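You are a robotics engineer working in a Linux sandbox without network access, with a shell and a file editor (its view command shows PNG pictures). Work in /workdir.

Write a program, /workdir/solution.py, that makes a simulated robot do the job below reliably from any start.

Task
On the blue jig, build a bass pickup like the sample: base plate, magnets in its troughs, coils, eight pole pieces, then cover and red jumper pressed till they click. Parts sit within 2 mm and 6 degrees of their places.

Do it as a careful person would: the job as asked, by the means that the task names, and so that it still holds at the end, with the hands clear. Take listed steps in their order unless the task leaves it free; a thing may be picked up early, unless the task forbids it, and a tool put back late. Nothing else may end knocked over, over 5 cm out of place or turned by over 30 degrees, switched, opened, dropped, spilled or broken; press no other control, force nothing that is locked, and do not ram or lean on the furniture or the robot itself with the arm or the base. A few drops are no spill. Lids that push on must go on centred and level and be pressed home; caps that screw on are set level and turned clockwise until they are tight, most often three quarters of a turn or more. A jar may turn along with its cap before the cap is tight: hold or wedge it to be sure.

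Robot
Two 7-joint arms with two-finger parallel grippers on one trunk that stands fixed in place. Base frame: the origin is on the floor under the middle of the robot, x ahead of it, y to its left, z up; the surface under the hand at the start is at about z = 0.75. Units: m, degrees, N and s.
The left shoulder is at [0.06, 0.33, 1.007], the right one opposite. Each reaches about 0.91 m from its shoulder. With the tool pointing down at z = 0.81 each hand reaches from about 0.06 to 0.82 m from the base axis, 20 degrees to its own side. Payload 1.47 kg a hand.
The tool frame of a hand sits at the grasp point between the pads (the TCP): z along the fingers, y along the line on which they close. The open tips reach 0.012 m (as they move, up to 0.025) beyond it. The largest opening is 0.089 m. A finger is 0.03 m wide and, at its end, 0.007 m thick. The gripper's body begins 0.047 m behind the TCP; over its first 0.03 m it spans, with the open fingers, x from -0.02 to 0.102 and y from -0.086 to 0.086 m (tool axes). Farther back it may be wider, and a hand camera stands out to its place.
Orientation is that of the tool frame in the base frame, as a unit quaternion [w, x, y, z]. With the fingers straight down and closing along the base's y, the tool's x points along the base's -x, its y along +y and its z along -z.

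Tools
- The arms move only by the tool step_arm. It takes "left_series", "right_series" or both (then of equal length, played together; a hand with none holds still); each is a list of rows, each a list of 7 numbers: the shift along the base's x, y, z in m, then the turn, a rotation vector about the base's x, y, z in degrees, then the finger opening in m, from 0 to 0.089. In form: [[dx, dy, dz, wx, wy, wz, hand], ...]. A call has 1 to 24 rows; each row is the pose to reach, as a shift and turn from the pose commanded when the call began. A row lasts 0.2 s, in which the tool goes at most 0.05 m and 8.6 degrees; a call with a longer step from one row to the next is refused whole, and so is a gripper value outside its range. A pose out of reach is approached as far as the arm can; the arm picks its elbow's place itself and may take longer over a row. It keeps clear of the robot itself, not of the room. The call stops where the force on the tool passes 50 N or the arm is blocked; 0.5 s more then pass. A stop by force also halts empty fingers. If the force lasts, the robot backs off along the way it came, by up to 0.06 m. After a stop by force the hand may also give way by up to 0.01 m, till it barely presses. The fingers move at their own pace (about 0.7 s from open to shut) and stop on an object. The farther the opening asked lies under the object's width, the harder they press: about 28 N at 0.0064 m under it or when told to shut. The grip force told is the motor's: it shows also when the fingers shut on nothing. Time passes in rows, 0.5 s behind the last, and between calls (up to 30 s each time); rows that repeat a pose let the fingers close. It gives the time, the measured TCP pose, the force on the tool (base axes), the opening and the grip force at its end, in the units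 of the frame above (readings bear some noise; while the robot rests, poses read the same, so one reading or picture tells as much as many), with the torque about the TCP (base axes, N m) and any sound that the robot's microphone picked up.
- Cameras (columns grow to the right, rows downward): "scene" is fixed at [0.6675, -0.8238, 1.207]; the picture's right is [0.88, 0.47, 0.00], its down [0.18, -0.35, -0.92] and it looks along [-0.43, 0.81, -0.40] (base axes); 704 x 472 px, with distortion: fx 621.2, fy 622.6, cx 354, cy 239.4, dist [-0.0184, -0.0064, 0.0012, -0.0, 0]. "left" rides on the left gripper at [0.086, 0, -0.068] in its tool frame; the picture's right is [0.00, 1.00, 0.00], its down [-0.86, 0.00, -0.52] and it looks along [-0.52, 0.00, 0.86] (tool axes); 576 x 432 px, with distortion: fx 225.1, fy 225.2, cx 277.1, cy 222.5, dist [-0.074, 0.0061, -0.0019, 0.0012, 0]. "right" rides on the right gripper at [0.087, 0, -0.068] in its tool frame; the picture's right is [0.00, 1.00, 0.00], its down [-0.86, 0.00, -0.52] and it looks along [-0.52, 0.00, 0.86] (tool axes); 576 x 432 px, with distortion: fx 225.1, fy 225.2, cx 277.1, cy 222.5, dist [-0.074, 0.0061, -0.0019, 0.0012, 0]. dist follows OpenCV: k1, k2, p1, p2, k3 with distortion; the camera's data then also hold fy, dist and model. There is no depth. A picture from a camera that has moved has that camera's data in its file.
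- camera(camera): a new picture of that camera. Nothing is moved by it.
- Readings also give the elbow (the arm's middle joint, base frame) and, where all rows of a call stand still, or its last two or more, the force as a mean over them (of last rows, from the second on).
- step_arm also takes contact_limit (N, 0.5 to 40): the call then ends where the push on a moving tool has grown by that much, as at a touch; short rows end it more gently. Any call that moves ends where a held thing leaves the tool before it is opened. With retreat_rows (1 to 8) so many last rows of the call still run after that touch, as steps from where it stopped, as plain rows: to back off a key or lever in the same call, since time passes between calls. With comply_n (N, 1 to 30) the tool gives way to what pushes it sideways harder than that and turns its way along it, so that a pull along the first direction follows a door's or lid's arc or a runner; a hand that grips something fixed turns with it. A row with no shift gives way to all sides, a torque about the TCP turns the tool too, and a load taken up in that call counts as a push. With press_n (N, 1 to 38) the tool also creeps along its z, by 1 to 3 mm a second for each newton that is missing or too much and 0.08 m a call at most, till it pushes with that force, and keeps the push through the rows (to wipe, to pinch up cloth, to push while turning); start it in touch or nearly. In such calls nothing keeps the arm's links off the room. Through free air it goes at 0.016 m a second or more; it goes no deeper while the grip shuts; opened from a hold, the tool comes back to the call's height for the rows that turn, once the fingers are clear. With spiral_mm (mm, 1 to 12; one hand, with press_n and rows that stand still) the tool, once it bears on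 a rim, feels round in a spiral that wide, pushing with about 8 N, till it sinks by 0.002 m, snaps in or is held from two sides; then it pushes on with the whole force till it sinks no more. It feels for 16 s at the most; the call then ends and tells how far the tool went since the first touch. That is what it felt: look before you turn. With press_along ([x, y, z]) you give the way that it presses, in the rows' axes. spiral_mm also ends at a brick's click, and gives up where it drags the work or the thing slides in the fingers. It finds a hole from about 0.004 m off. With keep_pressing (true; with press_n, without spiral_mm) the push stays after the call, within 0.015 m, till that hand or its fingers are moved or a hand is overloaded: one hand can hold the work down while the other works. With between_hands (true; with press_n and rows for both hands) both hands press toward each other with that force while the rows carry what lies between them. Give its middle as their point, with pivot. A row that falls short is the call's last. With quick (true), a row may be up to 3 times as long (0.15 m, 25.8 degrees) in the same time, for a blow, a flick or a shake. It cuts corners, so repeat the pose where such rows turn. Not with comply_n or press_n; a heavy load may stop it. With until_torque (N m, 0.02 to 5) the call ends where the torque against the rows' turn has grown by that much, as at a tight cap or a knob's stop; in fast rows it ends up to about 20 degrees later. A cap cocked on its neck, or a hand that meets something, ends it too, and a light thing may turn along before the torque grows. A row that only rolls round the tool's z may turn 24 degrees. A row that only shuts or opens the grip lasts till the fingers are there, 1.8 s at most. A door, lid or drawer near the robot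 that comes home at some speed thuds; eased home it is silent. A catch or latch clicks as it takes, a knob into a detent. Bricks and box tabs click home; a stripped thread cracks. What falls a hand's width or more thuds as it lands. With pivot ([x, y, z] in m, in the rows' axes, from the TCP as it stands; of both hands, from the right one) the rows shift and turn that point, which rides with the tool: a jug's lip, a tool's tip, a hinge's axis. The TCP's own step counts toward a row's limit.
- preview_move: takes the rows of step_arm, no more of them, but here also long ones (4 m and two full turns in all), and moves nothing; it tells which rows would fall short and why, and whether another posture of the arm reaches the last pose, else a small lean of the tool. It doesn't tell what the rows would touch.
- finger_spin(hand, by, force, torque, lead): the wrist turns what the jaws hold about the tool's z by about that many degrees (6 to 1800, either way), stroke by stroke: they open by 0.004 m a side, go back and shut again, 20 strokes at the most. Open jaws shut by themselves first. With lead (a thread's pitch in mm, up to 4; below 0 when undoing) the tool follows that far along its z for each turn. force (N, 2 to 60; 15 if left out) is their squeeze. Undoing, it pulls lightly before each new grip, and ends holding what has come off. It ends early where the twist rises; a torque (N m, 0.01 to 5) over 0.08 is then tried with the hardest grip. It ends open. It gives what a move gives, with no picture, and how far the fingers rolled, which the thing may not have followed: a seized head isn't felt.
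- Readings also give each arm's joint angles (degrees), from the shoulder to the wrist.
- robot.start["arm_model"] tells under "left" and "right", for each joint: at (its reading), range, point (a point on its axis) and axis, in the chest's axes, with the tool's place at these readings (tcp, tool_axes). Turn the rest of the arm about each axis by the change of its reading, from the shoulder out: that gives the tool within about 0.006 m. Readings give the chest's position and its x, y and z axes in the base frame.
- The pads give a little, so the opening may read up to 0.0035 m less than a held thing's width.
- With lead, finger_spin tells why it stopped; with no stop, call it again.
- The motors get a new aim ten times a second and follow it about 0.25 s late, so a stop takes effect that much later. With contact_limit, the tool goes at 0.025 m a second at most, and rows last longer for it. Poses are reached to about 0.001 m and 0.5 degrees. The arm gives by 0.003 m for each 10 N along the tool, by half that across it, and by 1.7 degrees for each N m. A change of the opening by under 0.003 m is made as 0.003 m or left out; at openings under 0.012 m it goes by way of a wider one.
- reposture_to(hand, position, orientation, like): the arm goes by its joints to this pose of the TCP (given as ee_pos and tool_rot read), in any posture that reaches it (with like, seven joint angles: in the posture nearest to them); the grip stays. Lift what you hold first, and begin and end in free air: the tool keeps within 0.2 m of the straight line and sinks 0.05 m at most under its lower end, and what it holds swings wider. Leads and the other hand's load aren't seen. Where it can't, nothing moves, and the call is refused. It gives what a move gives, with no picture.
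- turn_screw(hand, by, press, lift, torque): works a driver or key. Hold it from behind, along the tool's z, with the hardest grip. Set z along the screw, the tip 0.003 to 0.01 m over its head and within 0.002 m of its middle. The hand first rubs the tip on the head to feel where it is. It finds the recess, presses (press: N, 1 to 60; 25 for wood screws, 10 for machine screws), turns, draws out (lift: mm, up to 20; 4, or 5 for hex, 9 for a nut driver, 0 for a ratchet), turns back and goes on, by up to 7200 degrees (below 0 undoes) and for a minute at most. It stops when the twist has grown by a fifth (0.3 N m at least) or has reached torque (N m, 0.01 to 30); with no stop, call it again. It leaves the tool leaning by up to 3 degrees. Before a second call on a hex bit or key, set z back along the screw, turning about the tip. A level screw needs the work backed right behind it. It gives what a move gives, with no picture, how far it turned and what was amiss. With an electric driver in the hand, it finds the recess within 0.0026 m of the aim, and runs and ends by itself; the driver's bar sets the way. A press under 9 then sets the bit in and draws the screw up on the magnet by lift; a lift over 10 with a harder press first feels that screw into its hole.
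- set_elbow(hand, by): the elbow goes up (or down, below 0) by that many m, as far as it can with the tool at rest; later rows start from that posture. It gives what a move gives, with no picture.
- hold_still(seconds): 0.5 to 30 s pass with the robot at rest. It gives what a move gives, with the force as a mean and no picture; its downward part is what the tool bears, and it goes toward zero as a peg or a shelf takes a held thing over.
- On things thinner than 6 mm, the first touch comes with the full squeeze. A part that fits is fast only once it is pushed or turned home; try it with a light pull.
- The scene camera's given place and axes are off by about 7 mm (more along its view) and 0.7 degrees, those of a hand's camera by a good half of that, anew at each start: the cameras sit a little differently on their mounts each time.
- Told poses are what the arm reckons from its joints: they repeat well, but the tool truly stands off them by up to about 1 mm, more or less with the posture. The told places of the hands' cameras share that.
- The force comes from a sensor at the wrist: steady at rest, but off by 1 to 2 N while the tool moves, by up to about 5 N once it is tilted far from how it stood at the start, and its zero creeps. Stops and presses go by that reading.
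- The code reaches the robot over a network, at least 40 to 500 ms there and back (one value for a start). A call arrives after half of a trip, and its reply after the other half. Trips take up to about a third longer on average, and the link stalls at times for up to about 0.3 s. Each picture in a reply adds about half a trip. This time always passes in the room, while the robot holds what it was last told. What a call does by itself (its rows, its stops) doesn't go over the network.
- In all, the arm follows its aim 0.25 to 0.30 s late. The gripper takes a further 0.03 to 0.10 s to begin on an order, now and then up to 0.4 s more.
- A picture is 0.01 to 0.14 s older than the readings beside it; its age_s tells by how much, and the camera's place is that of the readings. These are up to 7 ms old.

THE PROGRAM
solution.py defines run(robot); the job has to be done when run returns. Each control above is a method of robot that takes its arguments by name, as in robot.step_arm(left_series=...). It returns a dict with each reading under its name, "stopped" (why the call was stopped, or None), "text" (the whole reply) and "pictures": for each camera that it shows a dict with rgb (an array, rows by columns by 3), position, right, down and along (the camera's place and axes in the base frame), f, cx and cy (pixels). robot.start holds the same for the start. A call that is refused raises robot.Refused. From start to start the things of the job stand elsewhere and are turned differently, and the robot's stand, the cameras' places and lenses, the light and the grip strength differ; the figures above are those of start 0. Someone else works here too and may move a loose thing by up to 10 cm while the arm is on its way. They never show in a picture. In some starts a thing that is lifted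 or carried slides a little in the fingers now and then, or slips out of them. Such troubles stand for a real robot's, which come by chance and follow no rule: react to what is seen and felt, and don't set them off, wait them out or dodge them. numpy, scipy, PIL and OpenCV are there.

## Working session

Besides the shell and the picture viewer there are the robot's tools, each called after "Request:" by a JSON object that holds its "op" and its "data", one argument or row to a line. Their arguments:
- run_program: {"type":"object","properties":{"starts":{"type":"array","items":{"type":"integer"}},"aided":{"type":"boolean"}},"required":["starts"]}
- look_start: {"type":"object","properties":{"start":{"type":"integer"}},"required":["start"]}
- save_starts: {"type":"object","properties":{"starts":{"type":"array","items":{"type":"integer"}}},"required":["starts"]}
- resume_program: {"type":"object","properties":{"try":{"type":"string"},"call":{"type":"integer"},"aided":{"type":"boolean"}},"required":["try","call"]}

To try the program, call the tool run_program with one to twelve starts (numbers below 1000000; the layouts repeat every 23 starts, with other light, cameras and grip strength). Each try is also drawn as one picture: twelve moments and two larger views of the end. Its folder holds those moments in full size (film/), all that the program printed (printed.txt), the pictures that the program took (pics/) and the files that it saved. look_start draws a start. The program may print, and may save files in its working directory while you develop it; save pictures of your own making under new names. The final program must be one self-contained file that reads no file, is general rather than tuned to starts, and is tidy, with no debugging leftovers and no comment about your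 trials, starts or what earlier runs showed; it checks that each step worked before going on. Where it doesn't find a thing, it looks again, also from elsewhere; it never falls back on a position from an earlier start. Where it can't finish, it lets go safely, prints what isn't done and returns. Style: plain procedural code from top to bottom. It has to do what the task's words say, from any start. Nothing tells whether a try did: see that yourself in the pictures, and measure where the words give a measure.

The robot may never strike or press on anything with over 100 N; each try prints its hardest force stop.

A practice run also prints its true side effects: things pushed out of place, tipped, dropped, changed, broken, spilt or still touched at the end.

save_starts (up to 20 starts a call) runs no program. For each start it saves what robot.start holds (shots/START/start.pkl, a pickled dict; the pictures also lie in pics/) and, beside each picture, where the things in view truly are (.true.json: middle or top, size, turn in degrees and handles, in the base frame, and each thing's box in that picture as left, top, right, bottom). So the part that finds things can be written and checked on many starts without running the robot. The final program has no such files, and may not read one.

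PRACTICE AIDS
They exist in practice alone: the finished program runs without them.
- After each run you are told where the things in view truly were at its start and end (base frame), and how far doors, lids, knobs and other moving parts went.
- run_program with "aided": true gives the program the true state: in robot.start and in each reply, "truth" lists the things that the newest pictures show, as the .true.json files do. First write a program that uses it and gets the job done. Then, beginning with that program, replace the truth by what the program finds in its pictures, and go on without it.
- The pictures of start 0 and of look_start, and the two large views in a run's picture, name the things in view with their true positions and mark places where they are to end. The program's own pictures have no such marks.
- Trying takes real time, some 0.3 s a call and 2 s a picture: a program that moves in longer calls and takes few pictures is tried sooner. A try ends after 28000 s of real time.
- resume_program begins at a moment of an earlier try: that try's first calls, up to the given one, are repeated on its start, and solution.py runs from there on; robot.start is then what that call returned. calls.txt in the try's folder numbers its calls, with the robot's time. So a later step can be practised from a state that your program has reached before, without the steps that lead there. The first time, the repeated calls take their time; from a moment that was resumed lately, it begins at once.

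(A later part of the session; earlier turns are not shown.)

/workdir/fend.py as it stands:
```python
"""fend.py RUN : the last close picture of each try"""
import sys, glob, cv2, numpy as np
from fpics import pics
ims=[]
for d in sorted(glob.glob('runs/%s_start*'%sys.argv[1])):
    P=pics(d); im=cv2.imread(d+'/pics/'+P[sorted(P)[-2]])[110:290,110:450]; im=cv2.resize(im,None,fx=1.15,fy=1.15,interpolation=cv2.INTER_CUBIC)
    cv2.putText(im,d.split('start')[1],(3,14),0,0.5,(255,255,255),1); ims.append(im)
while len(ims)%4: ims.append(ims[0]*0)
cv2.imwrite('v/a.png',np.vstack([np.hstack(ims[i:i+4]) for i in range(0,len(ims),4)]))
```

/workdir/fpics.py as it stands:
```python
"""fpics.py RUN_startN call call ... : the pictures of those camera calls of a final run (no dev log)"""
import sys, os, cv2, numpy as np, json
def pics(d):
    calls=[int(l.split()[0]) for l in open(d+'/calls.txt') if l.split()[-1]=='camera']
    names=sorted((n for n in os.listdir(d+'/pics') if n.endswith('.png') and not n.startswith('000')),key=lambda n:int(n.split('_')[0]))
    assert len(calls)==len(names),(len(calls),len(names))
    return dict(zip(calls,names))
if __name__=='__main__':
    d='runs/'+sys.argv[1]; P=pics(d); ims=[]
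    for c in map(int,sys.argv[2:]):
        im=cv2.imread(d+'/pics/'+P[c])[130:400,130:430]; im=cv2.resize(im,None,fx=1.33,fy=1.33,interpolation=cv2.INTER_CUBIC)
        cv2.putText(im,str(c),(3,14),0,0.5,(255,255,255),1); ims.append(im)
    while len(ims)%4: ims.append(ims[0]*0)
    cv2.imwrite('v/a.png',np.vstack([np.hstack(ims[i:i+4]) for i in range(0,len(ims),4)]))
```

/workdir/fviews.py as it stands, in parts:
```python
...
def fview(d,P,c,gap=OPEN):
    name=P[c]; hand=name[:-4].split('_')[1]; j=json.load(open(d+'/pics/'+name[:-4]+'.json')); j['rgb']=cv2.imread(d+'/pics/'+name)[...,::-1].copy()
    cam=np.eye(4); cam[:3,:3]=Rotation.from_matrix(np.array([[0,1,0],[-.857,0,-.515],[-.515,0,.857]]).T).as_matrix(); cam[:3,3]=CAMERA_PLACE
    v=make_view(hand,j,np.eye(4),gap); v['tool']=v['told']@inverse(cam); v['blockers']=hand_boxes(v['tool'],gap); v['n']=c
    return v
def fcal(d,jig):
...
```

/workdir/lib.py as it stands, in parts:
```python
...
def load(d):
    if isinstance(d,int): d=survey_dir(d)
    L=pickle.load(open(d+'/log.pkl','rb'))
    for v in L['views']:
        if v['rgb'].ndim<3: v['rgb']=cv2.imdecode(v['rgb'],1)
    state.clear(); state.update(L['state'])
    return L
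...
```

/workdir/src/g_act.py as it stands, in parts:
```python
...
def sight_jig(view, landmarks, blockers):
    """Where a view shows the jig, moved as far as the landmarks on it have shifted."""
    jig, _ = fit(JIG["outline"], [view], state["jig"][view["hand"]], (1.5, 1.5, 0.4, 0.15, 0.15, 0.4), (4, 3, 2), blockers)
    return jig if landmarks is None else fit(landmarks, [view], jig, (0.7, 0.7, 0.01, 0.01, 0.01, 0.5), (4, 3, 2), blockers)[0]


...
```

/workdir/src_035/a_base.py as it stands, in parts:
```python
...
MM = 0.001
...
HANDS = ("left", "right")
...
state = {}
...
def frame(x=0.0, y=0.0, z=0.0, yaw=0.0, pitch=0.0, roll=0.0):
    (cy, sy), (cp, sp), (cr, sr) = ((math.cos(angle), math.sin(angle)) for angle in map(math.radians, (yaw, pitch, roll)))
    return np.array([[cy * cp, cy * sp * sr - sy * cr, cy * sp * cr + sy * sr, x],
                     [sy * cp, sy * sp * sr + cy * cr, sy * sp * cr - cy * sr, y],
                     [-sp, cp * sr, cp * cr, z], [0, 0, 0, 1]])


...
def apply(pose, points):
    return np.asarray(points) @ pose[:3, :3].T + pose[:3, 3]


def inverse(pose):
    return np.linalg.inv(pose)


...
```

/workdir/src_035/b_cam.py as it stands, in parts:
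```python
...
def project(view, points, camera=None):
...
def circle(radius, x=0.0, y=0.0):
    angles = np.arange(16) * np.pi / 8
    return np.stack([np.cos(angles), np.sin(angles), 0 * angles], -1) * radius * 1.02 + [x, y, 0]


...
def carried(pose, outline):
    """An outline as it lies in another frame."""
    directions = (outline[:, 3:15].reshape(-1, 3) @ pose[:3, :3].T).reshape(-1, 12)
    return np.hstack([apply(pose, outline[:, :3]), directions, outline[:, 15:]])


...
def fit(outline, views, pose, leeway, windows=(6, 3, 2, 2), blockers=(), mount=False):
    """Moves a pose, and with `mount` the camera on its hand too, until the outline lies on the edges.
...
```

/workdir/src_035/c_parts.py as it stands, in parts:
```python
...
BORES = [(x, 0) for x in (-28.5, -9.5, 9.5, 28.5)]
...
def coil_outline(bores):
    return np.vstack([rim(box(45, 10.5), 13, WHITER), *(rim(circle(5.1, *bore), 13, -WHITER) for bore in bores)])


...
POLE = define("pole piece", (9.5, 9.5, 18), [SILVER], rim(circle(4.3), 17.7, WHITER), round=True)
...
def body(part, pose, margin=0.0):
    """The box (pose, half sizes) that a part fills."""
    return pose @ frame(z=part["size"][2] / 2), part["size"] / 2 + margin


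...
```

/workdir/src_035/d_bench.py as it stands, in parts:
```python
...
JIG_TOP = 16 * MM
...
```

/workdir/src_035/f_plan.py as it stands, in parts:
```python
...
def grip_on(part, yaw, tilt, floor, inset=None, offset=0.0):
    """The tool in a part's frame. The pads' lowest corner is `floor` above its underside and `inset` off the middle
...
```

Request:
{"op": "run_program", "data": {
  "starts": [300,301,302,303,304,305,306,307,308,309,310,311]
}}

```text
start 300: the program ran to its end; ended at 1172 s after 634 calls; force stops 0; side effects: none; picture: runs/036_start300/film.png
truly, at the start (base frame, m): base plate middle [0.815, 0.139, 0.768], turned 130.0 degrees; magnet bar middle [0.717, 0.111, 0.764], turned -135.0 degrees; wound coil middle [0.816, 0.161, 0.756], turned -138.0 degrees; magnet bar middle [0.681, 0.143, 0.764], turned -130.0 degrees; wound coil middle [0.74, 0.26, 0.756], turned -17.0 degrees; pole piece middle [0.754, -0.033, 0.759], turned -177.0 degrees; pole piece middle [0.567, -0.194, 0.759], turned 175.0 degrees; pole piece middle [0.62, 0.117, 0.759], turned -68.0 degrees; pole piece middle [0.329, -0.225, 0.759], turned 107.0 degrees; pole piece middle [0.33, -0.095, 0.759], turned 147.0 degrees; pole piece middle [0.638, -0.117, 0.759], turned 21.0 degrees; pole piece middle [0.337, -0.146, 0.759], turned 63.0 degrees; pole piece middle [0.256, -0.167, 0.759], turned 56.0 degrees; pickup cover middle [0.5, -0.164, 0.759], turned -119.0 degrees; red jumper middle [0.509, 0.037, 0.756], turned 55.0 degrees; mounted sample middle [0.403, -0.276, 0.767], turned -135.0 degrees
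truly, at the end (base frame, m): base plate middle [0.616, -0.043, 0.772], turned -135.0 degrees; pole piece middle [0.644, -0.031, 0.782], turned -146.0 degrees; pole piece middle [0.588, -0.056, 0.782], turned -75.0 degrees; pole piece middle [0.617, -0.058, 0.782], turned 156.0 degrees; pole piece middle [0.631, -0.044, 0.782], turned -129.0 degrees; pole piece middle [0.629, -0.015, 0.782], turned -101.0 degrees; pole piece middle [0.615, -0.029, 0.782], turned 154.0 degrees; pole piece middle [0.603, -0.071, 0.782], turned 55.0 degrees; pole piece middle [0.601, -0.042, 0.782], turned -79.0 degrees; pickup cover middle [0.616, -0.043, 0.78], turned -135.0 degrees; red jumper middle [0.585, -0.092, 0.779], turned -74.0 degrees; mounted sample middle [0.403, -0.276, 0.767], turned -135.0 degrees; microfibre cloth middle [0.591, -0.381, 0.753], its own corners [[0.575, -0.206, 0.753], [0.421, -0.389, 0.754], [0.604, -0.546, 0.753], [0.758, -0.364, 0.753]], 100% lying open
The coil would not go in; looking again.
The pickup is built.

start 301: the program ran to its end; ended at 1013 s after 549 calls; force stops 0; side effects: none; picture: runs/036_start301/film.png
truly, at the start (base frame, m): base plate middle [0.549, 0.79, 0.756], turned -81.0 degrees; magnet bar middle [0.479, 0.637, 0.764], turned -92.0 degrees; wound coil middle [0.424, 0.737, 0.756], turned 122.0 degrees; magnet bar middle [0.431, 0.635, 0.764], turned -87.0 degrees; wound coil middle [0.557, 0.894, 0.756], turned 1.0 degrees; pole piece middle [0.586, 0.342, 0.759], turned -61.0 degrees; pole piece middle [0.433, 0.46, 0.759], turned -162.0 degrees; pole piece middle [0.515, 0.57, 0.759], turned -1.0 degrees; pole piece middle [0.449, 0.374, 0.759], turned 114.0 degrees; pole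 piece middle [0.395, 0.096, 0.759], turned -75.0 degrees; pole piece middle [0.416, 0.562, 0.759], turned -156.0 degrees; pole piece middle [0.514, 0.334, 0.759], turned 39.0 degrees; pole piece middle [0.354, 0.153, 0.759], turned -113.0 degrees; pickup cover middle [0.384, 0.409, 0.759], turned 93.0 degrees; red jumper middle [0.455, 0.569, 0.756], turned 37.0 degrees; blue jig middle [0.515, 0.455, 0.762], turned -90.0 degrees
truly, at the end (base frame, m): base plate middle [0.516, 0.454, 0.772], turned -90.0 degrees; pole piece middle [0.505, 0.444, 0.782], turned -145.0 degrees; pole piece middle [0.505, 0.425, 0.782], turned 98.0 degrees; pole piece middle [0.527, 0.463, 0.782], turned -95.0 degrees; pole piece middle [0.527, 0.425, 0.782], turned 29.0 degrees; pole piece middle [0.505, 0.463, 0.782], turned -169.0 degrees; pole piece middle [0.527, 0.444, 0.782], turned 115.0 degrees; pole piece middle [0.527, 0.483, 0.782], turned -58.0 degrees; pole piece middle [0.505, 0.482, 0.782], turned 157.0 degrees; pickup cover middle [0.516, 0.454, 0.78], turned -89.0 degrees; red jumper middle [0.529, 0.397, 0.779], turned -90.0 degrees; parts rest middle [0.489, 0.637, 0.756], turned -89.0 degrees; blue jig middle [0.515, 0.455, 0.762], turned -90.0 degrees; pole rack middle [0.41, 0.27, 0.754], turned -90.0 degrees; marker pen middle [0.635, 0.44, 0.759], turned -99.0 degrees; cross screwdriver middle [0.645, 0.72, 0.765], turned -97.0 degrees
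The base plate was not picked up; looking again.
The coil slipped from the hand; looking again.
The pickup is built.

start 302: the program ran to its end; ended at 1702 s after 823 calls; force stops 0; side effects: none; picture: runs/036_start302/film.png
truly, at the start (base frame, m): base plate middle [0.844, 0.2, 0.766], turned 170.0 degrees; magnet bar middle [0.726, 0.115, 0.764], turned -135.0 degrees; wound coil middle [0.612, 0.064, 0.756], turned 177.0 degrees; magnet bar middle [0.69, 0.147, 0.764], turned -130.0 degrees; wound coil middle [0.829, 0.162, 0.756], turned -161.0 degrees; pole piece middle [0.696, 0.039, 0.759], turned 86.0 degrees; pole piece middle [0.631, -0.004, 0.759], turned 131.0 degrees; pole piece middle [0.448, -0.042, 0.759], turned 21.0 degrees; pole piece middle [0.33, -0.245, 0.759], turned 168.0 degrees; pole piece middle [0.588, -0.02, 0.759], turned 76.0 degrees; pole piece middle [0.577, -0.049, 0.759], turned -16.0 degrees; pole piece middle [0.526, -0.062, 0.759], turned -43.0 degrees; pole piece middle [0.691, -0.138, 0.759], turned 0.0 degrees; pickup cover middle [0.542, -0.209, 0.759], turned -110.0 degrees; red jumper middle [0.639, -0.22, 0.756], turned 151.0 degrees; pole rack middle [0.446, -0.134, 0.754], turned -135.0 degrees
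truly, at the end (base frame, m): base plate middle [0.651, -0.077, 0.772], turned -135.0 degrees; wound coil middle [0.659, -0.084, 0.779], turned -135.0 degrees; wound coil middle [0.644, -0.069, 0.779], turned 45.0 degrees; pole piece middle [0.652, -0.091, 0.782], turned 120.0 degrees; pole piece middle [0.664, -0.049, 0.782], turned -124.0 degrees; pole piece middle [0.65, -0.063, 0.782], turned -56.0 degrees; pole piece middle [0.665, -0.078, 0.782], turned -146.0 degrees; pole piece middle [0.679, -0.064, 0.782], turned 125.0 degrees; pole piece middle [0.639, -0.105, 0.782], turned 80.0 degrees; pickup cover middle [0.651, -0.077, 0.78], turned -135.0 degrees; red jumper middle [0.62, -0.127, 0.779], turned -149.0 degrees; mounted sample middle [0.438, -0.311, 0.767], turned -135.0 degrees; microfibre cloth middle [0.626, -0.416, 0.753], its own corners [[0.61, -0.242, 0.753], [0.456, -0.424, 0.754], [0.64, -0.582, 0.753], [0.793, -0.399, 0.753]], 100% lying open
The pole piece would not go in; looking again.
The pole piece would not go in; looking again.
The pole piece would not go in; looking again.
The pole piece would not go in; looking again.
The pickup is built.

start 303: the program ran to its end; ended at 1173 s after 648 calls; force stops 0; side effects: none; picture: runs/036_start303/film.png
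truly, at the start (base frame, m): base plate middle [0.839, 0.385, 0.764], turned -75.0 degrees; magnet bar middle [0.734, 0.267, 0.764], turned -146.0 degrees; wound coil middle [0.911, 0.255, 0.756], turned 25.0 degrees; magnet bar middle [0.705, 0.305, 0.764], turned -141.0 degrees; wound coil middle [0.835, 0.314, 0.756], turned -141.0 degrees; pole piece middle [0.595, 0.097, 0.759], turned 45.0 degrees; pole piece middle [0.476, -0.06, 0.759], turned -82.0 degrees; pole piece middle [0.603, 0.155, 0.759], turned -128.0 degrees; pole piece middle [0.661, 0.172, 0.759], turned 127.0 degrees; pole piece middle [0.554, 0.16, 0.759], turned 78.0 degrees; pole piece middle [0.554, 0.088, 0.759], turned -91.0 degrees; pole piece middle [0.54, 0.198, 0.759], turned -120.0 degrees; pole piece middle [0.529, 0.0, 0.759], turned 103.0 degrees; pickup cover middle [0.552, -0.073, 0.759], turned -153.0 degrees; red jumper middle [0.516, 0.17, 0.756], turned -56.0 degrees; pole rack middle [0.445, 0.007, 0.754], turned -135.0 degrees
truly, at the end (base frame, m): base plate middle [0.651, 0.063, 0.772], turned -135.0 degrees; pole piece middle [0.649, 0.077, 0.782], turned -45.0 degrees; pole piece middle [0.663, 0.09, 0.782], turned 125.0 degrees; pole piece middle [0.636, 0.063, 0.782], turned 103.0 degrees; pole piece middle [0.678, 0.075, 0.782], turned -11.0 degrees; pole piece middle [0.638, 0.035, 0.782], turned -56.0 degrees; pole piece middle [0.651, 0.048, 0.782], turned 141.0 degrees; pole piece middle [0.623, 0.05, 0.782], turned 146.0 degrees; pole piece middle [0.665, 0.062, 0.782], turned -78.0 degrees; pickup cover middle [0.651, 0.063, 0.78], turned 45.0 degrees; red jumper middle [0.619, 0.013, 0.779], turned 151.0 degrees; mounted sample middle [0.438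, -0.17, 0.767], turned -135.0 degrees
The base plate slipped from the hand; looking again.
The base plate slipped from the hand; looking again.
The pole piece slipped from the hand; looking again.
The pickup is built.

start 304: the program ran to its end; ended at 1235 s after 665 calls; force stops 0; side effects: none; picture: runs/036_start304/film.png
truly, at the start (base frame, m): base plate middle [0.814, 0.35, 0.767], turned -16.0 degrees; magnet bar middle [0.722, 0.217, 0.764], turned -140.0 degrees; wound coil middle [0.881, 0.238, 0.756], turned 86.0 degrees; magnet bar middle [0.69, 0.252, 0.764], turned -135.0 degrees; wound coil middle [0.84, 0.342, 0.756], turned -128.0 degrees; pole piece middle [0.393, 0.012, 0.755], turned -134.0 degrees; pole piece middle [0.563, 0.076, 0.759], turned 59.0 degrees; pole piece middle [0.489, 0.14, 0.759], turned 163.0 degrees; pole piece middle [0.37, -0.114, 0.759], turned 92.0 degrees; pole piece middle [0.635, 0.221, 0.759], turned 19.0 degrees; pole piece middle [0.602, 0.108, 0.759], turned -6.0 degrees; pole piece middle [0.323, -0.073, 0.759], turned 37.0 degrees; pole piece middle [0.479, 0.095, 0.759], turned 159.0 degrees; pickup cover middle [0.561, -0.069, 0.759], turned -125.0 degrees; red jumper middle [0.564, 0.141, 0.756], turned -27.0 degrees; mounted sample middle [0.438, -0.17, 0.767], turned -135.0 degrees
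truly, at the end (base frame, m): base plate middle [0.65, 0.063, 0.772], turned -135.0 degrees; pole piece middle [0.678, 0.075, 0.782], turned 34.0 degrees; pole piece middle [0.649, 0.077, 0.782], turned -79.0 degrees; pole piece middle [0.622, 0.051, 0.782], turned -11.0 degrees; pole piece middle [0.665, 0.062, 0.782], turned -38.0 degrees; pole piece middle [0.651, 0.049, 0.782], turned -124.0 degrees; pole piece middle [0.663, 0.091, 0.782], turned 169.0 degrees; pole piece middle [0.638, 0.035, 0.782], turned 155.0 degrees; pole piece middle [0.636, 0.064, 0.782], turned 28.0 degrees; pickup cover middle [0.65, 0.063, 0.78], turned 45.0 degrees; red jumper middle [0.619, 0.014, 0.779], turned 135.0 degrees; mounted sample middle [0.438, -0.17, 0.767], turned -135.0 degrees
The magnet slipped from the hand; looking again.
The pickup is built.

start 305: the program ran to its end; ended at 1376 s after 636 calls; force stops 0; side effects: none; picture: runs/036_start305/film.png
truly, at the start (base frame, m): base plate middle [0.728, 0.427, 0.767], turned -120.0 degrees; magnet bar middle [0.649, 0.19, 0.764], turned -93.0 degrees; wound coil middle [0.71, 0.411, 0.756], turned -57.0 degrees; magnet bar middle [0.601, 0.19, 0.764], turned -88.0 degrees; wound coil middle [0.579, 0.305, 0.756], turned -65.0 degrees; pole piece middle [0.612, 0.042, 0.759], turned 158.0 degrees; pole piece middle [0.647, -0.342, 0.759], turned -130.0 degrees; pole piece middle [0.569, -0.081, 0.759], turned 29.0 degrees; pole piece middle [0.725, -0.216, 0.759], turned 87.0 degrees; pole piece middle [0.561, -0.302, 0.759], turned 81.0 degrees; pole piece middle [0.564, -0.008, 0.759], turned 70.0 degrees; pole piece middle [0.694, -0.108, 0.759], turned -26.0 degrees;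 pole piece middle [0.685, 0.13, 0.759], turned 7.0 degrees; pickup cover middle [0.751, -0.139, 0.759], turned -93.0 degrees; red jumper middle [0.74, 0.267, 0.756], turned -19.0 degrees; parts rest middle [0.659, 0.189, 0.756], turned -90.0 degrees
truly, at the end (base frame, m): base plate middle [0.716, 0.005, 0.772], turned -90.0 degrees; pole piece middle [0.705, 0.015, 0.782], turned 69.0 degrees; pole piece middle [0.726, 0.015, 0.782], turned 124.0 degrees; pole piece middle [0.705, 0.034, 0.782], turned -54.0 degrees; pole piece middle [0.726, 0.034, 0.782], turned -12.0 degrees; pole piece middle [0.705, -0.023, 0.782], turned -11.0 degrees; pole piece middle [0.705, -0.004, 0.782], turned -17.0 degrees; pole piece middle [0.727, -0.023, 0.782], turned 144.0 degrees; pole piece middle [0.727, -0.004, 0.782], turned -78.0 degrees; pickup cover middle [0.716, 0.005, 0.78], turned -90.0 degrees; red jumper middle [0.729, -0.051, 0.779], turned -15.0 degrees
The base plate was not picked up; looking again.
The pole piece was not picked up; looking again.
The pickup is built.

start 306: the program ran to its end; ended at 1357 s after 731 calls; force stops 0; side effects: none; picture: runs/036_start306/film.png
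truly, at the start (base frame, m): base plate middle [0.876, 0.23, 0.756], turned -72.0 degrees; magnet bar middle [0.691, 0.102, 0.764], turned -143.0 degrees; wound coil middle [0.822, 0.11, 0.756], turned -36.0 degrees; magnet bar middle [0.66, 0.139, 0.764], turned -138.0 degrees; wound coil middle [0.728, 0.228, 0.756], turned -45.0 degrees; pole piece middle [0.71, -0.181, 0.759], turned -48.0 degrees; pole piece middle [0.318, -0.216, 0.759], turned -141.0 degrees; pole piece middle [0.581, 0.057, 0.759], turned 34.0 degrees; pole piece middle [0.343, -0.161, 0.759], turned 46.0 degrees; pole piece middle [0.501, 0.072, 0.759], turned -109.0 degrees; pole piece middle [0.504, 0.027, 0.759], turned -83.0 degrees; pole piece middle [0.547, -0.021, 0.759], turned 137.0 degrees; pole piece middle [0.325, -0.182, 0.759], turned 7.0 degrees; pickup cover middle [0.501, -0.19, 0.759], turned -48.0 degrees; red jumper middle [0.673, 0.227, 0.756], turned -125.0 degrees; mounted sample middle [0.403, -0.276, 0.767], turned -135.0 degrees
truly, at the end (base frame, m): base plate middle [0.615, -0.043, 0.772], turned -135.0 degrees; pole piece middle [0.643, -0.031, 0.782], turned 101.0 degrees; pole piece middle [0.616, -0.057, 0.782], turned -12.0 degrees; pole piece middle [0.63, -0.044, 0.782], turned -101.0 degrees; pole piece middle [0.602, -0.071, 0.782], turned 145.0 degrees; pole piece middle [0.614, -0.029, 0.782], turned 78.0 degrees; pole piece middle [0.587, -0.055, 0.782], turned 146.0 degrees; pole piece middle [0.628, -0.015, 0.782], turned -132.0 degrees; pole piece middle [0.601, -0.042, 0.782], turned 146.0 degrees; pickup cover middle [0.615, -0.043, 0.78], turned 44.0 degrees; red jumper middle [0.584, -0.092, 0.779], turned 74.0 degrees; mounted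 sample middle [0.403, -0.276, 0.767], turned -135.0 degrees; microfibre cloth middle [0.591, -0.381, 0.753], its own corners [[0.575, -0.206, 0.753], [0.421, -0.389, 0.754], [0.604, -0.546, 0.753], [0.758, -0.364, 0.753]], 100% lying open
The magnet would not go in; looking again.
The magnet was not picked up; looking again.
The magnet was not picked up; looking again.
The coil slipped from the hand; looking again.
The coil was not picked up; looking again.
The red jumper slipped from the hand; looking again.
The pickup is built.

start 307: the program ran to its end; ended at 1130 s after 616 calls; force stops 0; side effects: none; picture: runs/036_start307/film.png
truly, at the start (base frame, m): base plate middle [0.798, 0.196, 0.764], turned -142.0 degrees; magnet bar middle [0.695, 0.03, 0.764], turned -144.0 degrees; wound coil middle [0.807, 0.071, 0.756], turned 140.0 degrees; magnet bar middle [0.665, 0.067, 0.764], turned -139.0 degrees; wound coil middle [0.718, 0.16, 0.756], turned -11.0 degrees; pole piece middle [0.513, -0.085, 0.759], turned 173.0 degrees; pole piece middle [0.541, 0.042, 0.759], turned -168.0 degrees; pole piece middle [0.472, -0.083, 0.759], turned -7.0 degrees; pole piece middle [0.353, -0.301, 0.759], turned 89.0 degrees; pole piece middle [0.474, -0.028, 0.759], turned -106.0 degrees; pole piece middle [0.667, -0.154, 0.759], turned -51.0 degrees; pole piece middle [0.507, -0.167, 0.759], turned 30.0 degrees; pole piece middle [0.35, -0.247, 0.759], turned -94.0 degrees; pickup cover middle [0.505, -0.242, 0.759], turned -139.0 degrees; red jumper middle [0.531, -0.037, 0.756], turned -125.0 degrees; pole rack middle [0.41, -0.17, 0.754], turned -135.0 degrees
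truly, at the end (base frame, m): base plate middle [0.616, -0.113, 0.772], turned -135.0 degrees; wound coil middle [0.609, -0.105, 0.779], turned -135.0 degrees; pole piece middle [0.589, -0.125, 0.782], turned -57.0 degrees; pole piece middle [0.602, -0.112, 0.782], turned 9.0 degrees; pole piece middle [0.616, -0.099, 0.782], turned 123.0 degrees; pole piece middle [0.645, -0.101, 0.782], turned 177.0 degrees; pole piece middle [0.618, -0.127, 0.782], turned 13.0 degrees; pole piece middle [0.629, -0.085, 0.782], turned 57.0 degrees; pole piece middle [0.632, -0.114, 0.782], turned 169.0 degrees; pole piece middle [0.605, -0.141, 0.782], turned 57.0 degrees; pickup cover middle [0.616, -0.113, 0.78], turned -134.0 degrees; red jumper middle [0.585, -0.162, 0.779], turned 1.0 degrees; mounted sample middle [0.403, -0.346, 0.767], turned -135.0 degrees; microfibre cloth middle [0.591, -0.451, 0.753], its own corners [[0.575, -0.277, 0.753], [0.421, -0.46, 0.754], [0.604, -0.617, 0.753], [0.758, -0.434, 0.753]], 100% lying open; pole rack middle [0.41, -0.17, 0.754], turned -135.0 degrees
The base plate had to be drawn free; looking again.
The pickup is built.

start 308: the program ran to its end; ended at 1325 s after 684 calls; force stops 0; side effects: none; picture: runs/036_start308/film.png
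truly, at the start (base frame, m): base plate middle [0.652, 0.333, 0.756], turned 179.0 degrees; magnet bar middle [0.617, 0.208, 0.764], turned -90.0 degrees; wound coil middle [0.507, 0.436, 0.756], turned 50.0 degrees; magnet bar middle [0.569, 0.206, 0.764], turned -85.0 degrees; wound coil middle [0.62, 0.46, 0.756], turned -52.0 degrees; pole piece middle [0.563, 0.073, 0.759], turned -49.0 degrees; pole piece middle [0.507, -0.24, 0.759], turned -25.0 degrees; pole piece middle [0.59, -0.054, 0.759], turned 108.0 degrees; pole piece middle [0.571, 0.027, 0.759], turned 172.0 degrees; pole piece middle [0.541, 0.039, 0.759], turned 170.0 degrees; pole piece middle [0.558, -0.041, 0.759], turned 90.0 degrees; pole piece middle [0.491, -0.032, 0.759], turned -78.0 degrees; pole piece middle [0.572, -0.253, 0.759], turned -128.0 degrees; pickup cover middle [0.639, -0.126, 0.759], turned -94.0 degrees; red jumper middle [0.528, 0.289, 0.756], turned -120.0 degrees; parts rest middle [0.627, 0.209, 0.756], turned -87.0 degrees
truly, at the end (base frame, m): base plate middle [0.665, 0.055, 0.772], turned -90.0 degrees; pole piece middle [0.654, 0.045, 0.782], turned -143.0 degrees; pole piece middle [0.676, 0.045, 0.782], turned 150.0 degrees; pole piece middle [0.654, 0.064, 0.782], turned 102.0 degrees; pole piece middle [0.676, 0.026, 0.782], turned 77.0 degrees; pole piece middle [0.654, 0.083, 0.782], turned 78.0 degrees; pole piece middle [0.654, 0.026, 0.782], turned -1.0 degrees; pole piece middle [0.676, 0.064, 0.782], turned -169.0 degrees; pole piece middle [0.676, 0.083, 0.782], turned -161.0 degrees; pickup cover middle [0.665, 0.055, 0.78], turned 91.0 degrees; red jumper middle [0.679, -0.002, 0.779], turned 121.0 degrees
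The magnet would not go in; looking again.
The pole piece was not picked up; looking again.
The pickup is built.

start 309: the program ran to its end; ended at 1377 s after 746 calls; force stops 0; side effects: none; picture: runs/036_start309/film.png
truly, at the start (base frame, m): base plate middle [0.772, 0.301, 0.765], turned -94.0 degrees; magnet bar middle [0.709, 0.146, 0.764], turned -137.0 degrees; wound coil middle [0.732, 0.292, 0.756], turned 121.0 degrees; magnet bar middle [0.675, 0.179, 0.764], turned -132.0 degrees; wound coil middle [0.873, 0.234, 0.756], turned -109.0 degrees; pole piece middle [0.484, 0.021, 0.759], turned -134.0 degrees; pole piece middle [0.549, 0.04, 0.759], turned 106.0 degrees; pole piece middle [0.495, -0.041, 0.759], turned 144.0 degrees; pole piece middle [0.33, -0.248, 0.759], turned -81.0 degrees; pole piece middle [0.559, 0.133, 0.759], turned 25.0 degrees; pole piece middle [0.666, -0.098, 0.759], turned 53.0 degrees; pole piece middle [0.693, 0.078, 0.759], turned -15.0 degrees; pole piece middle [0.58, 0.027, 0.759], turned 63.0 degrees; pickup cover middle [0.506, -0.187, 0.759], turned -90.0 degrees; red jumper middle [0.366, -0.2, 0.756], turned -158.0 degrees; pole rack middle [0.41, -0.099, 0.754], turned -135.0 degrees
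truly, at the end (base frame, m): base plate middle [0.615, -0.042, 0.772], turned -135.0 degrees; pickup cover middle [0.615, -0.042, 0.78], turned 44.0 degrees; red jumper middle [0.584, -0.091, 0.779], turned 34.0 degrees; mounted sample middle [0.403, -0.276, 0.767], turned -135.0 degrees; microfibre cloth middle [0.591, -0.381, 0.753], its own corners [[0.575, -0.206, 0.753], [0.421, -0.389, 0.754], [0.604, -0.546, 0.753], [0.758, -0.364, 0.753]], 100% lying open
The coil slipped from the hand; looking again.
The coil was not picked up; looking again.
The coil slipped from the hand; looking again.
The pickup is built.

start 310: the program ran to its end; ended at 1173 s after 618 calls; force stops 0; side effects: none; picture: runs/036_start310/film.png
truly, at the start (base frame, m): base plate middle [0.677, 0.39, 0.756], turned 8.0 degrees; magnet bar middle [0.572, 0.202, 0.764], turned -96.0 degrees; wound coil middle [0.58, 0.281, 0.756], turned 14.0 degrees; magnet bar middle [0.524, 0.204, 0.764], turned -91.0 degrees; wound coil middle [0.533, 0.401, 0.756], turned 1.0 degrees; pole piece middle [0.728, 0.157, 0.759], turned 22.0 degrees; pole piece middle [0.543, 0.105, 0.759], turned 175.0 degrees; pole piece middle [0.732, -0.128, 0.759], turned -105.0 degrees; pole piece middle [0.563, 0.054, 0.759], turned 16.0 degrees; pole piece middle [0.545, -0.013, 0.759], turned -67.0 degrees; pole piece middle [0.511, 0.007, 0.759], turned 41.0 degrees; pole piece middle [0.621, -0.062, 0.759], turned -42.0 degrees; pole piece middle [0.59, -0.277, 0.759], turned -21.0 degrees; pickup cover middle [0.68, -0.11, 0.759], turned -94.0 degrees; red jumper middle [0.764, 0.176, 0.756], turned 98.0 degrees; pole rack middle [0.56, -0.13, 0.754], turned -90.0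 degrees
truly, at the end (base frame, m): base plate middle [0.666, 0.055, 0.772], turned -90.0 degrees; pole piece middle [0.655, 0.046, 0.782], turned -70.0 degrees; pole piece middle [0.655, 0.065, 0.782], turned 79.0 degrees; pole piece middle [0.655, 0.084, 0.782], turned -11.0 degrees; pole piece middle [0.677, 0.027, 0.782], turned -78.0 degrees; pole piece middle [0.677, 0.046, 0.782], turned -158.0 degrees; pole piece middle [0.655, 0.027, 0.782], turned -19.0 degrees; pole piece middle [0.677, 0.065, 0.782], turned -126.0 degrees; pole piece middle [0.677, 0.084, 0.782], turned -101.0 degrees; pickup cover middle [0.666, 0.055, 0.78], turned 90.0 degrees; red jumper middle [0.679, -0.002, 0.779], turned -104.0 degrees
The pole piece was not picked up; looking again.
The pole piece was not picked up; looking again.
The pickup is built.

start 311: the program ran to its end; ended at 1258 s after 656 calls; force stops 0; side effects: none; picture: runs/036_start311/film.png
truly, at the start (base frame, m): base plate middle [0.617, 0.153, 0.756], turned 45.0 degrees; magnet bar middle [0.766, 0.189, 0.764], turned -138.0 degrees; wound coil middle [0.91, 0.398, 0.756], turned -142.0 degrees; magnet bar middle [0.732, 0.223, 0.764], turned -133.0 degrees; wound coil middle [0.876, 0.271, 0.756], turned -73.0 degrees; pole piece middle [0.549, 0.082, 0.759], turned 81.0 degrees; pole piece middle [0.61, -0.043, 0.759], turned 46.0 degrees; pole piece middle [0.433, 0.015, 0.759], turned 4.0 degrees; pole piece middle [0.349, -0.114, 0.759], turned 23.0 degrees; pole piece middle [0.632, 0.07, 0.759], turned 168.0 degrees; pole piece middle [0.369, -0.069, 0.759], turned -3.0 degrees; pole piece middle [0.522, -0.121, 0.759], turned -114.0 degrees; pole piece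 middle [0.565, 0.053, 0.759], turned 81.0 degrees; pickup cover middle [0.614, -0.113, 0.759], turned -129.0 degrees; red jumper middle [0.815, 0.013, 0.756], turned 68.0 degrees; pole rack middle [0.481, -0.028, 0.754], turned -135.0 degrees
truly, at the end (base frame, m): base plate middle [0.687, 0.028, 0.772], turned -135.0 degrees; pole piece middle [0.686, 0.042, 0.782], turned -57.0 degrees; pole piece middle [0.701, 0.027, 0.782], turned -131.0 degrees; pole piece middle [0.659, 0.016, 0.782], turned -77.0 degrees; pole piece middle [0.675, 0.0, 0.782], turned 170.0 degrees; pole piece middle [0.688, 0.013, 0.782], turned -10.0 degrees; pole piece middle [0.715, 0.04, 0.782], turned -146.0 degrees; pole piece middle [0.699, 0.056, 0.782], turned 64.0 degrees; pole piece middle [0.673, 0.029, 0.782], turned -57.0 degrees; pickup cover middle [0.687, 0.028, 0.78], turned 45.0 degrees; red jumper middle [0.656, -0.021, 0.779], turned -131.0 degrees; mounted sample middle [0.474, -0.205, 0.767], turned -135.0 degrees
The base plate was not picked up; looking again.
The pole piece slipped from the hand; looking again.
The red jumper was not picked up; looking again.
The pickup is built.
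```

```bash
cd /workdir && python3 fend.py 036; cp v/a.png v/b.png; cat runs/036_start*/printed.txt | sed 's/^The \(base plate\|magnet\|coil\|pole piece\|cover\|red jumper\) //' | sort | uniq -c; grep -l slipped runs/036_start*/printed.txt | wc -l; cat > /tmp/a.py <<'E'
import json, numpy as np
from fpics import pics
d='runs/036_start302'; P=pics(d); T={int(l.split()[0]):float(l.split()[1]) for l in open(d+'/calls.txt')}
out=[]
for c in sorted(P):
    j=json.load(open(d+'/pics/'+P[c][:-4]+'.json')); p=np.array(j['position'])
    if T[c]>600 and p[2]<0.89 and np.hypot(p[0]-.651,p[1]+.077)<0.13: out.append('%d@%d(%d,%d,%d)%s'%(c,T[c],*(p*1000),P[c].split('_')[1][0]))
print(' '.join(out))
E
PYTHONPATH=.:$PYTHONPATH python3 /tmp/a.py
```

```text
     12 The pickup is built.
      1 had to be drawn free; looking again.
     10 slipped from the hand; looking again.
     12 was not picked up; looking again.
      7 would not go in; looking again.
6
336@675(580,-135,877)r 357@719(589,-105,876)r 542@1112(676,-78,876)r 629@1290(552,-149,877)r 673@1378(551,-149,876)r 708@1442(573,-127,872)r 766@1567(667,-95,883)r 805@1661(677,-70,888)r
```

View /workdir/v/b.png

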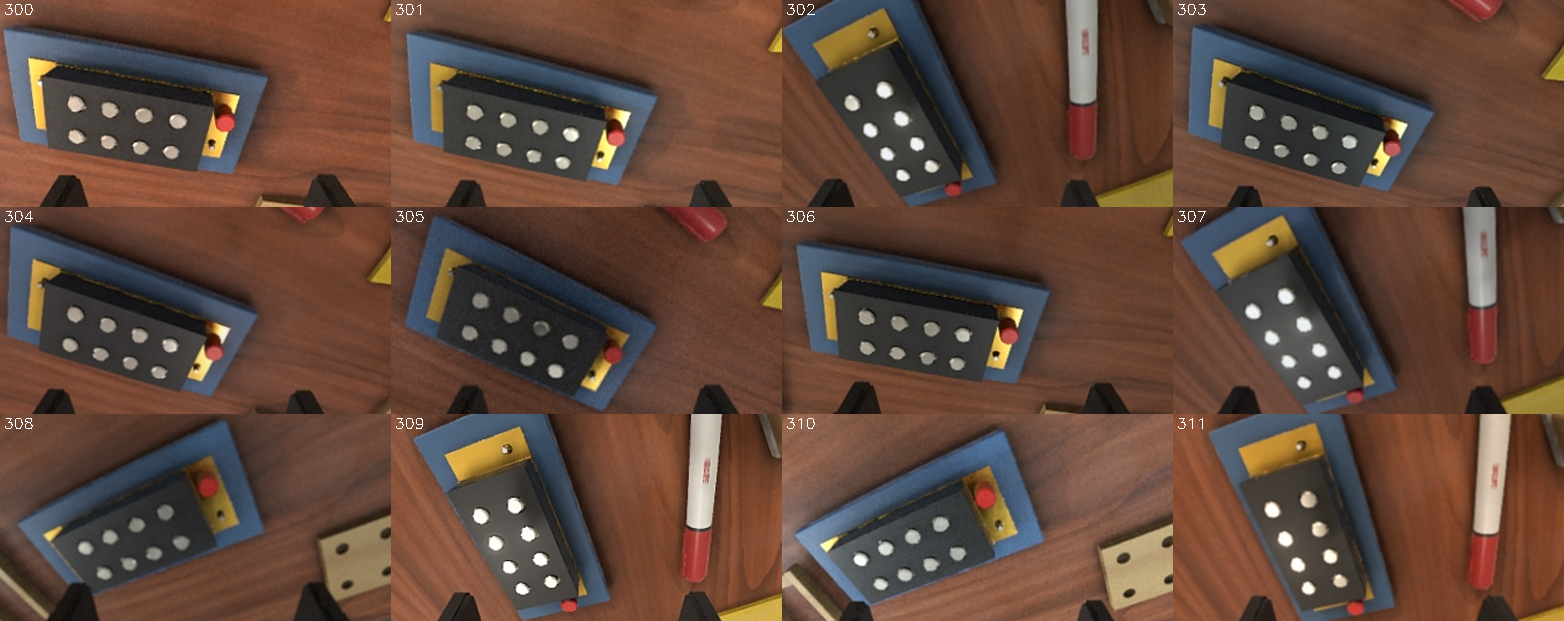

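```bash
cd /workdir && cat > /tmp/a.py <<'E'
import json, numpy as np
from fviews import *
d='runs/036_start302'; P=pics(d); T={int(l.split()[0]):float(l.split()[1]) for l in open(d+'/calls.txt')}
out=[]; jig=frame(.651,-.077,.75,-135); state['mount']={h:np.eye(4) for h in HANDS}
for c in sorted(P):
    v=fview(d,P,c); p=apply(inverse(jig),v['tool'][:3,3])*1000
    if T[c]>560 and p[2]<85 and abs(p[0])<45 and abs(p[1])<25: out.append('%d@%d(%d,%d,%d|%d)%s'%(c,T[c],*p,np.degrees(np.arcsin(v['tool'][2,0])),v['hand'][0]))
print(' '.join(out))
E
PYTHONPATH=.:$PYTHONPATH python3 /tmp/a.py
```

```text
306@614(0,-14,73|0)l 342@688(-31,13,76|0)r 351@705(-28,12,83|0)r 363@733(-11,13,77|0)r 368@744(-11,13,73|0)r 389@797(10,13,78|7)r 408@840(26,13,77|0)r 415@853(26,14,74|0)r 422@866(24,13,75|0)r 449@922(25,13,77|0)r 454@933(25,13,75|0)r 459@944(25,14,74|0)r 488@1001(26,13,78|0)r 493@1013(26,13,75|0)r 500@1026(25,14,74|0)r 529@1084(25,13,77|0)r 536@1098(26,13,84|0)r 548@1125(-31,-9,76|0)r 556@1140(-31,-9,84|0)r 569@1173(-12,-8,77|0)r 576@1186(-13,-9,75|0)r 595@1228(5,-8,77|0)r 602@1242(5,-8,74|0)r 611@1258(6,-9,84|0)r 635@1304(25,-9,78|0)r 642@1317(27,-9,74|0)r 647@1328(26,-9,74|0)r 679@1392(25,-9,77|0)r 685@1404(25,-9,75|0)r 714@1454(-3,1,73|0)r 721@1468(-2,1,72|0)r
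```

```bash
cd /workdir && cat > /tmp/a.py <<'E'
from fviews import *
d='runs/036_start302'; jig=frame(.651,-.077,.75,-135); P=fcal(d,jig); ims=[]
print(np.round(state['jig']['right'][:3,3]*1000,1),np.round(state['mount']['right'][:3,3]*1000,1))
for c in (342,363,408,415,422,449,529,536,635,679):
    v=fview(d,P,c); im=cv2.resize(v['rgb'][205:345,215:345,::-1],None,fx=2.4,fy=2.4,interpolation=cv2.INTER_CUBIC); cv2.putText(im,str(c),(3,14),0,0.5,(255,255,255),1); ims.append(im)
cv2.imwrite('v/a.png',np.vstack([np.hstack(ims[:5]),np.hstack(ims[5:])]))
E
PYTHONPATH=.:$PYTHONPATH python3 /tmp/a.py
```

```text
[651.6 -76.8 750. ] [7.3 1.1 2.1]
```

View /workdir/v/a.png

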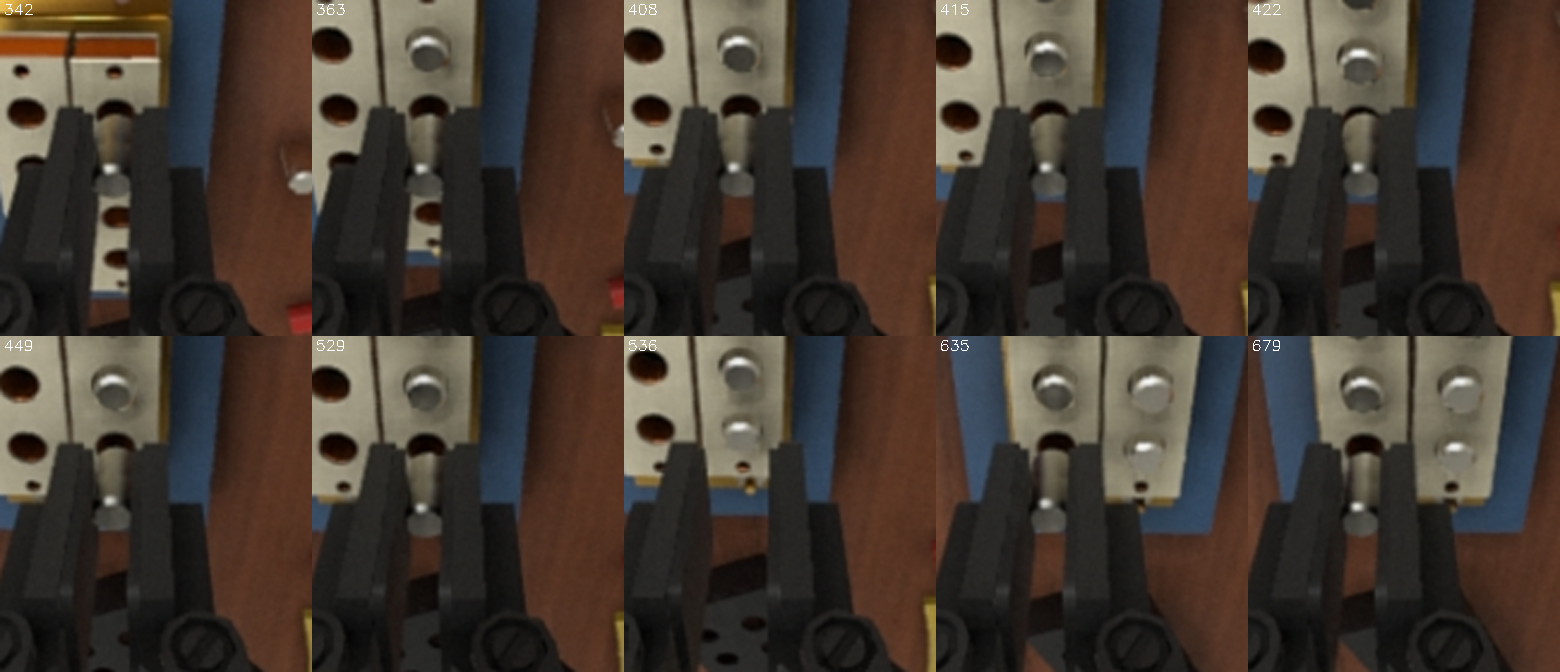

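```bash
cd /workdir && cat > /tmp/a.py <<'E'
from fviews import *
d='runs/036_start302'; jig=frame(.651,-.077,.75,-135); P=fcal(d,jig); ims=[]; J=state['jig']['right']
grip=grip_on(POLE,0,0,0.008)
for c,k,y in ((342,0,11.5),(363,1,11.5),(408,3,11.5),(415,3,11.5),(422,3,11.5),(449,3,11.5),(529,3,11.5),(635,3,-11.5),(642,3,-11.5),(679,3,-11.5)):
    v=fview(d,P,c,0.0085); expected=v['tool']@inverse(grip); t=0.02
    held,share=fit(POLE['outline'],[v],expected,(2,.5,.4,.3*t,3*t,.6*t))
    un=fit(POLE['outline'],[v],expected,(.7,.4,.3,.1*t,.15*t,.4*t),(4,3,2))
    h=un[0] if un[1]>share-0.2 else held
    marks=carried(frame(0,y*MM,JIG_TOP+7*MM),coil_outline(BORES[k:]))
    j0=sight_jig(v,None,[body(POLE,h,.002)]); j1=sight_jig(v,marks,[body(POLE,h,.002)])
    f=lambda a,b: np.round((inverse(a)@b)[:3,3]*1000,1)
    print(c,'held',f(expected,held),round(share,2),f(expected,un[0]),round(un[1],2),'jig',f(J,j0),'marks',f(J,j1),'pole in jig',f(J,h))
    S=5; o=np.array([245,235]); im=cv2.resize(v['rgb'][235:300,245:308,::-1],None,fx=S,fy=S,interpolation=cv2.INTER_CUBIC)
    for pts,col in ((carried(h,POLE['outline'])[:,:3],(0,255,0)),(apply(h,circle(4.75)*MM),(0,255,255)),(carried(j1,marks)[:,:3],(255,0,255))):
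        for q in project(v,pts): cv2.circle(im,tuple(((q-o+.5)*S).astype(int)),1,col,-1)
    cv2.putText(im,str(c),(3,14),0,0.5,(255,255,255),1); ims.append(im)
cv2.imwrite('v/a.png',np.vstack([np.hstack(ims[:5]),np.hstack(ims[5:])]))
E
PYTHONPATH=.:$PYTHONPATH python3 /tmp/a.py
```

```text
342 held [-0.1 -0.   0. ] 0.5 [-0.1 -0.   0. ] 0.5 jig [0.9 0.3 0.3] marks [0.2 0.8 0.3] pole in jig [-30.8  12.9  43.4]
363 held [-0.1 -0.   0. ] 0.5 [-0.1 -0.   0. ] 0.5 jig [0.9 0.3 0.4] marks [-0.2  0.9  0.4] pole in jig [-10.9  12.9  43.7]
408 held [-0.9  0.   0. ] 0.67 [-0.1 -0.   0. ] 0.5 jig [0.3 0.7 0.6] marks [-0.6  1.3  0.6] pole in jig [26.9 13.3 44. ]
415 held [ 0.1 -0.  -0. ] 0.5 [ 0.1 -0.  -0. ] 0.5 jig [0.1 0.7 0.5] marks [-0.9  1.1  0.5] pole in jig [26.6 13.7 41.4]
422 held [ 0.1 -0.  -0. ] 0.5 [ 0. -0. -0.] 0.5 jig [0.3 0.6 0.5] marks [-0.6  0.8  0.5] pole in jig [25.1 13.6 41.7]
449 held [-0.4  0.   0. ] 0.5 [-0.2  0.   0. ] 0.5 jig [0.4 0.6 0.5] marks [-0.4  1.   0.5] pole in jig [26.4 13.3 44.3]
529 held [-1.1 -0.   0. ] 0.33 [-0.2 -0.   0. ] 0.17 jig [0.3 0.6 0.6] marks [-0.4  1.   0.6] pole in jig [26.5 13.6 44. ]
635 held [ 0.1 -0.  -0. ] 0.5 [ 0.1 -0.  -0. ] 0.5 jig [0.4 0.6 0.5] marks [-0.5  1.3  0.5] pole in jig [ 25.9 -10.1  44.9]
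642 held [ 0.1 -0.  -0. ] 0.5 [ 0.1  0.  -0. ] 0.5 jig [0.6 1.  0.3] marks [-0.1  1.3  0.3] pole in jig [28.3 -9.6 40.7]
679 held [-0.7 -0.   0. ] 0.5 [-0.4 -0.   0.1] 0.5 jig [0.4 0.8 0.6] marks [-0.3  1.   0.6] pole in jig [26.5 -9.5 44.3]
```

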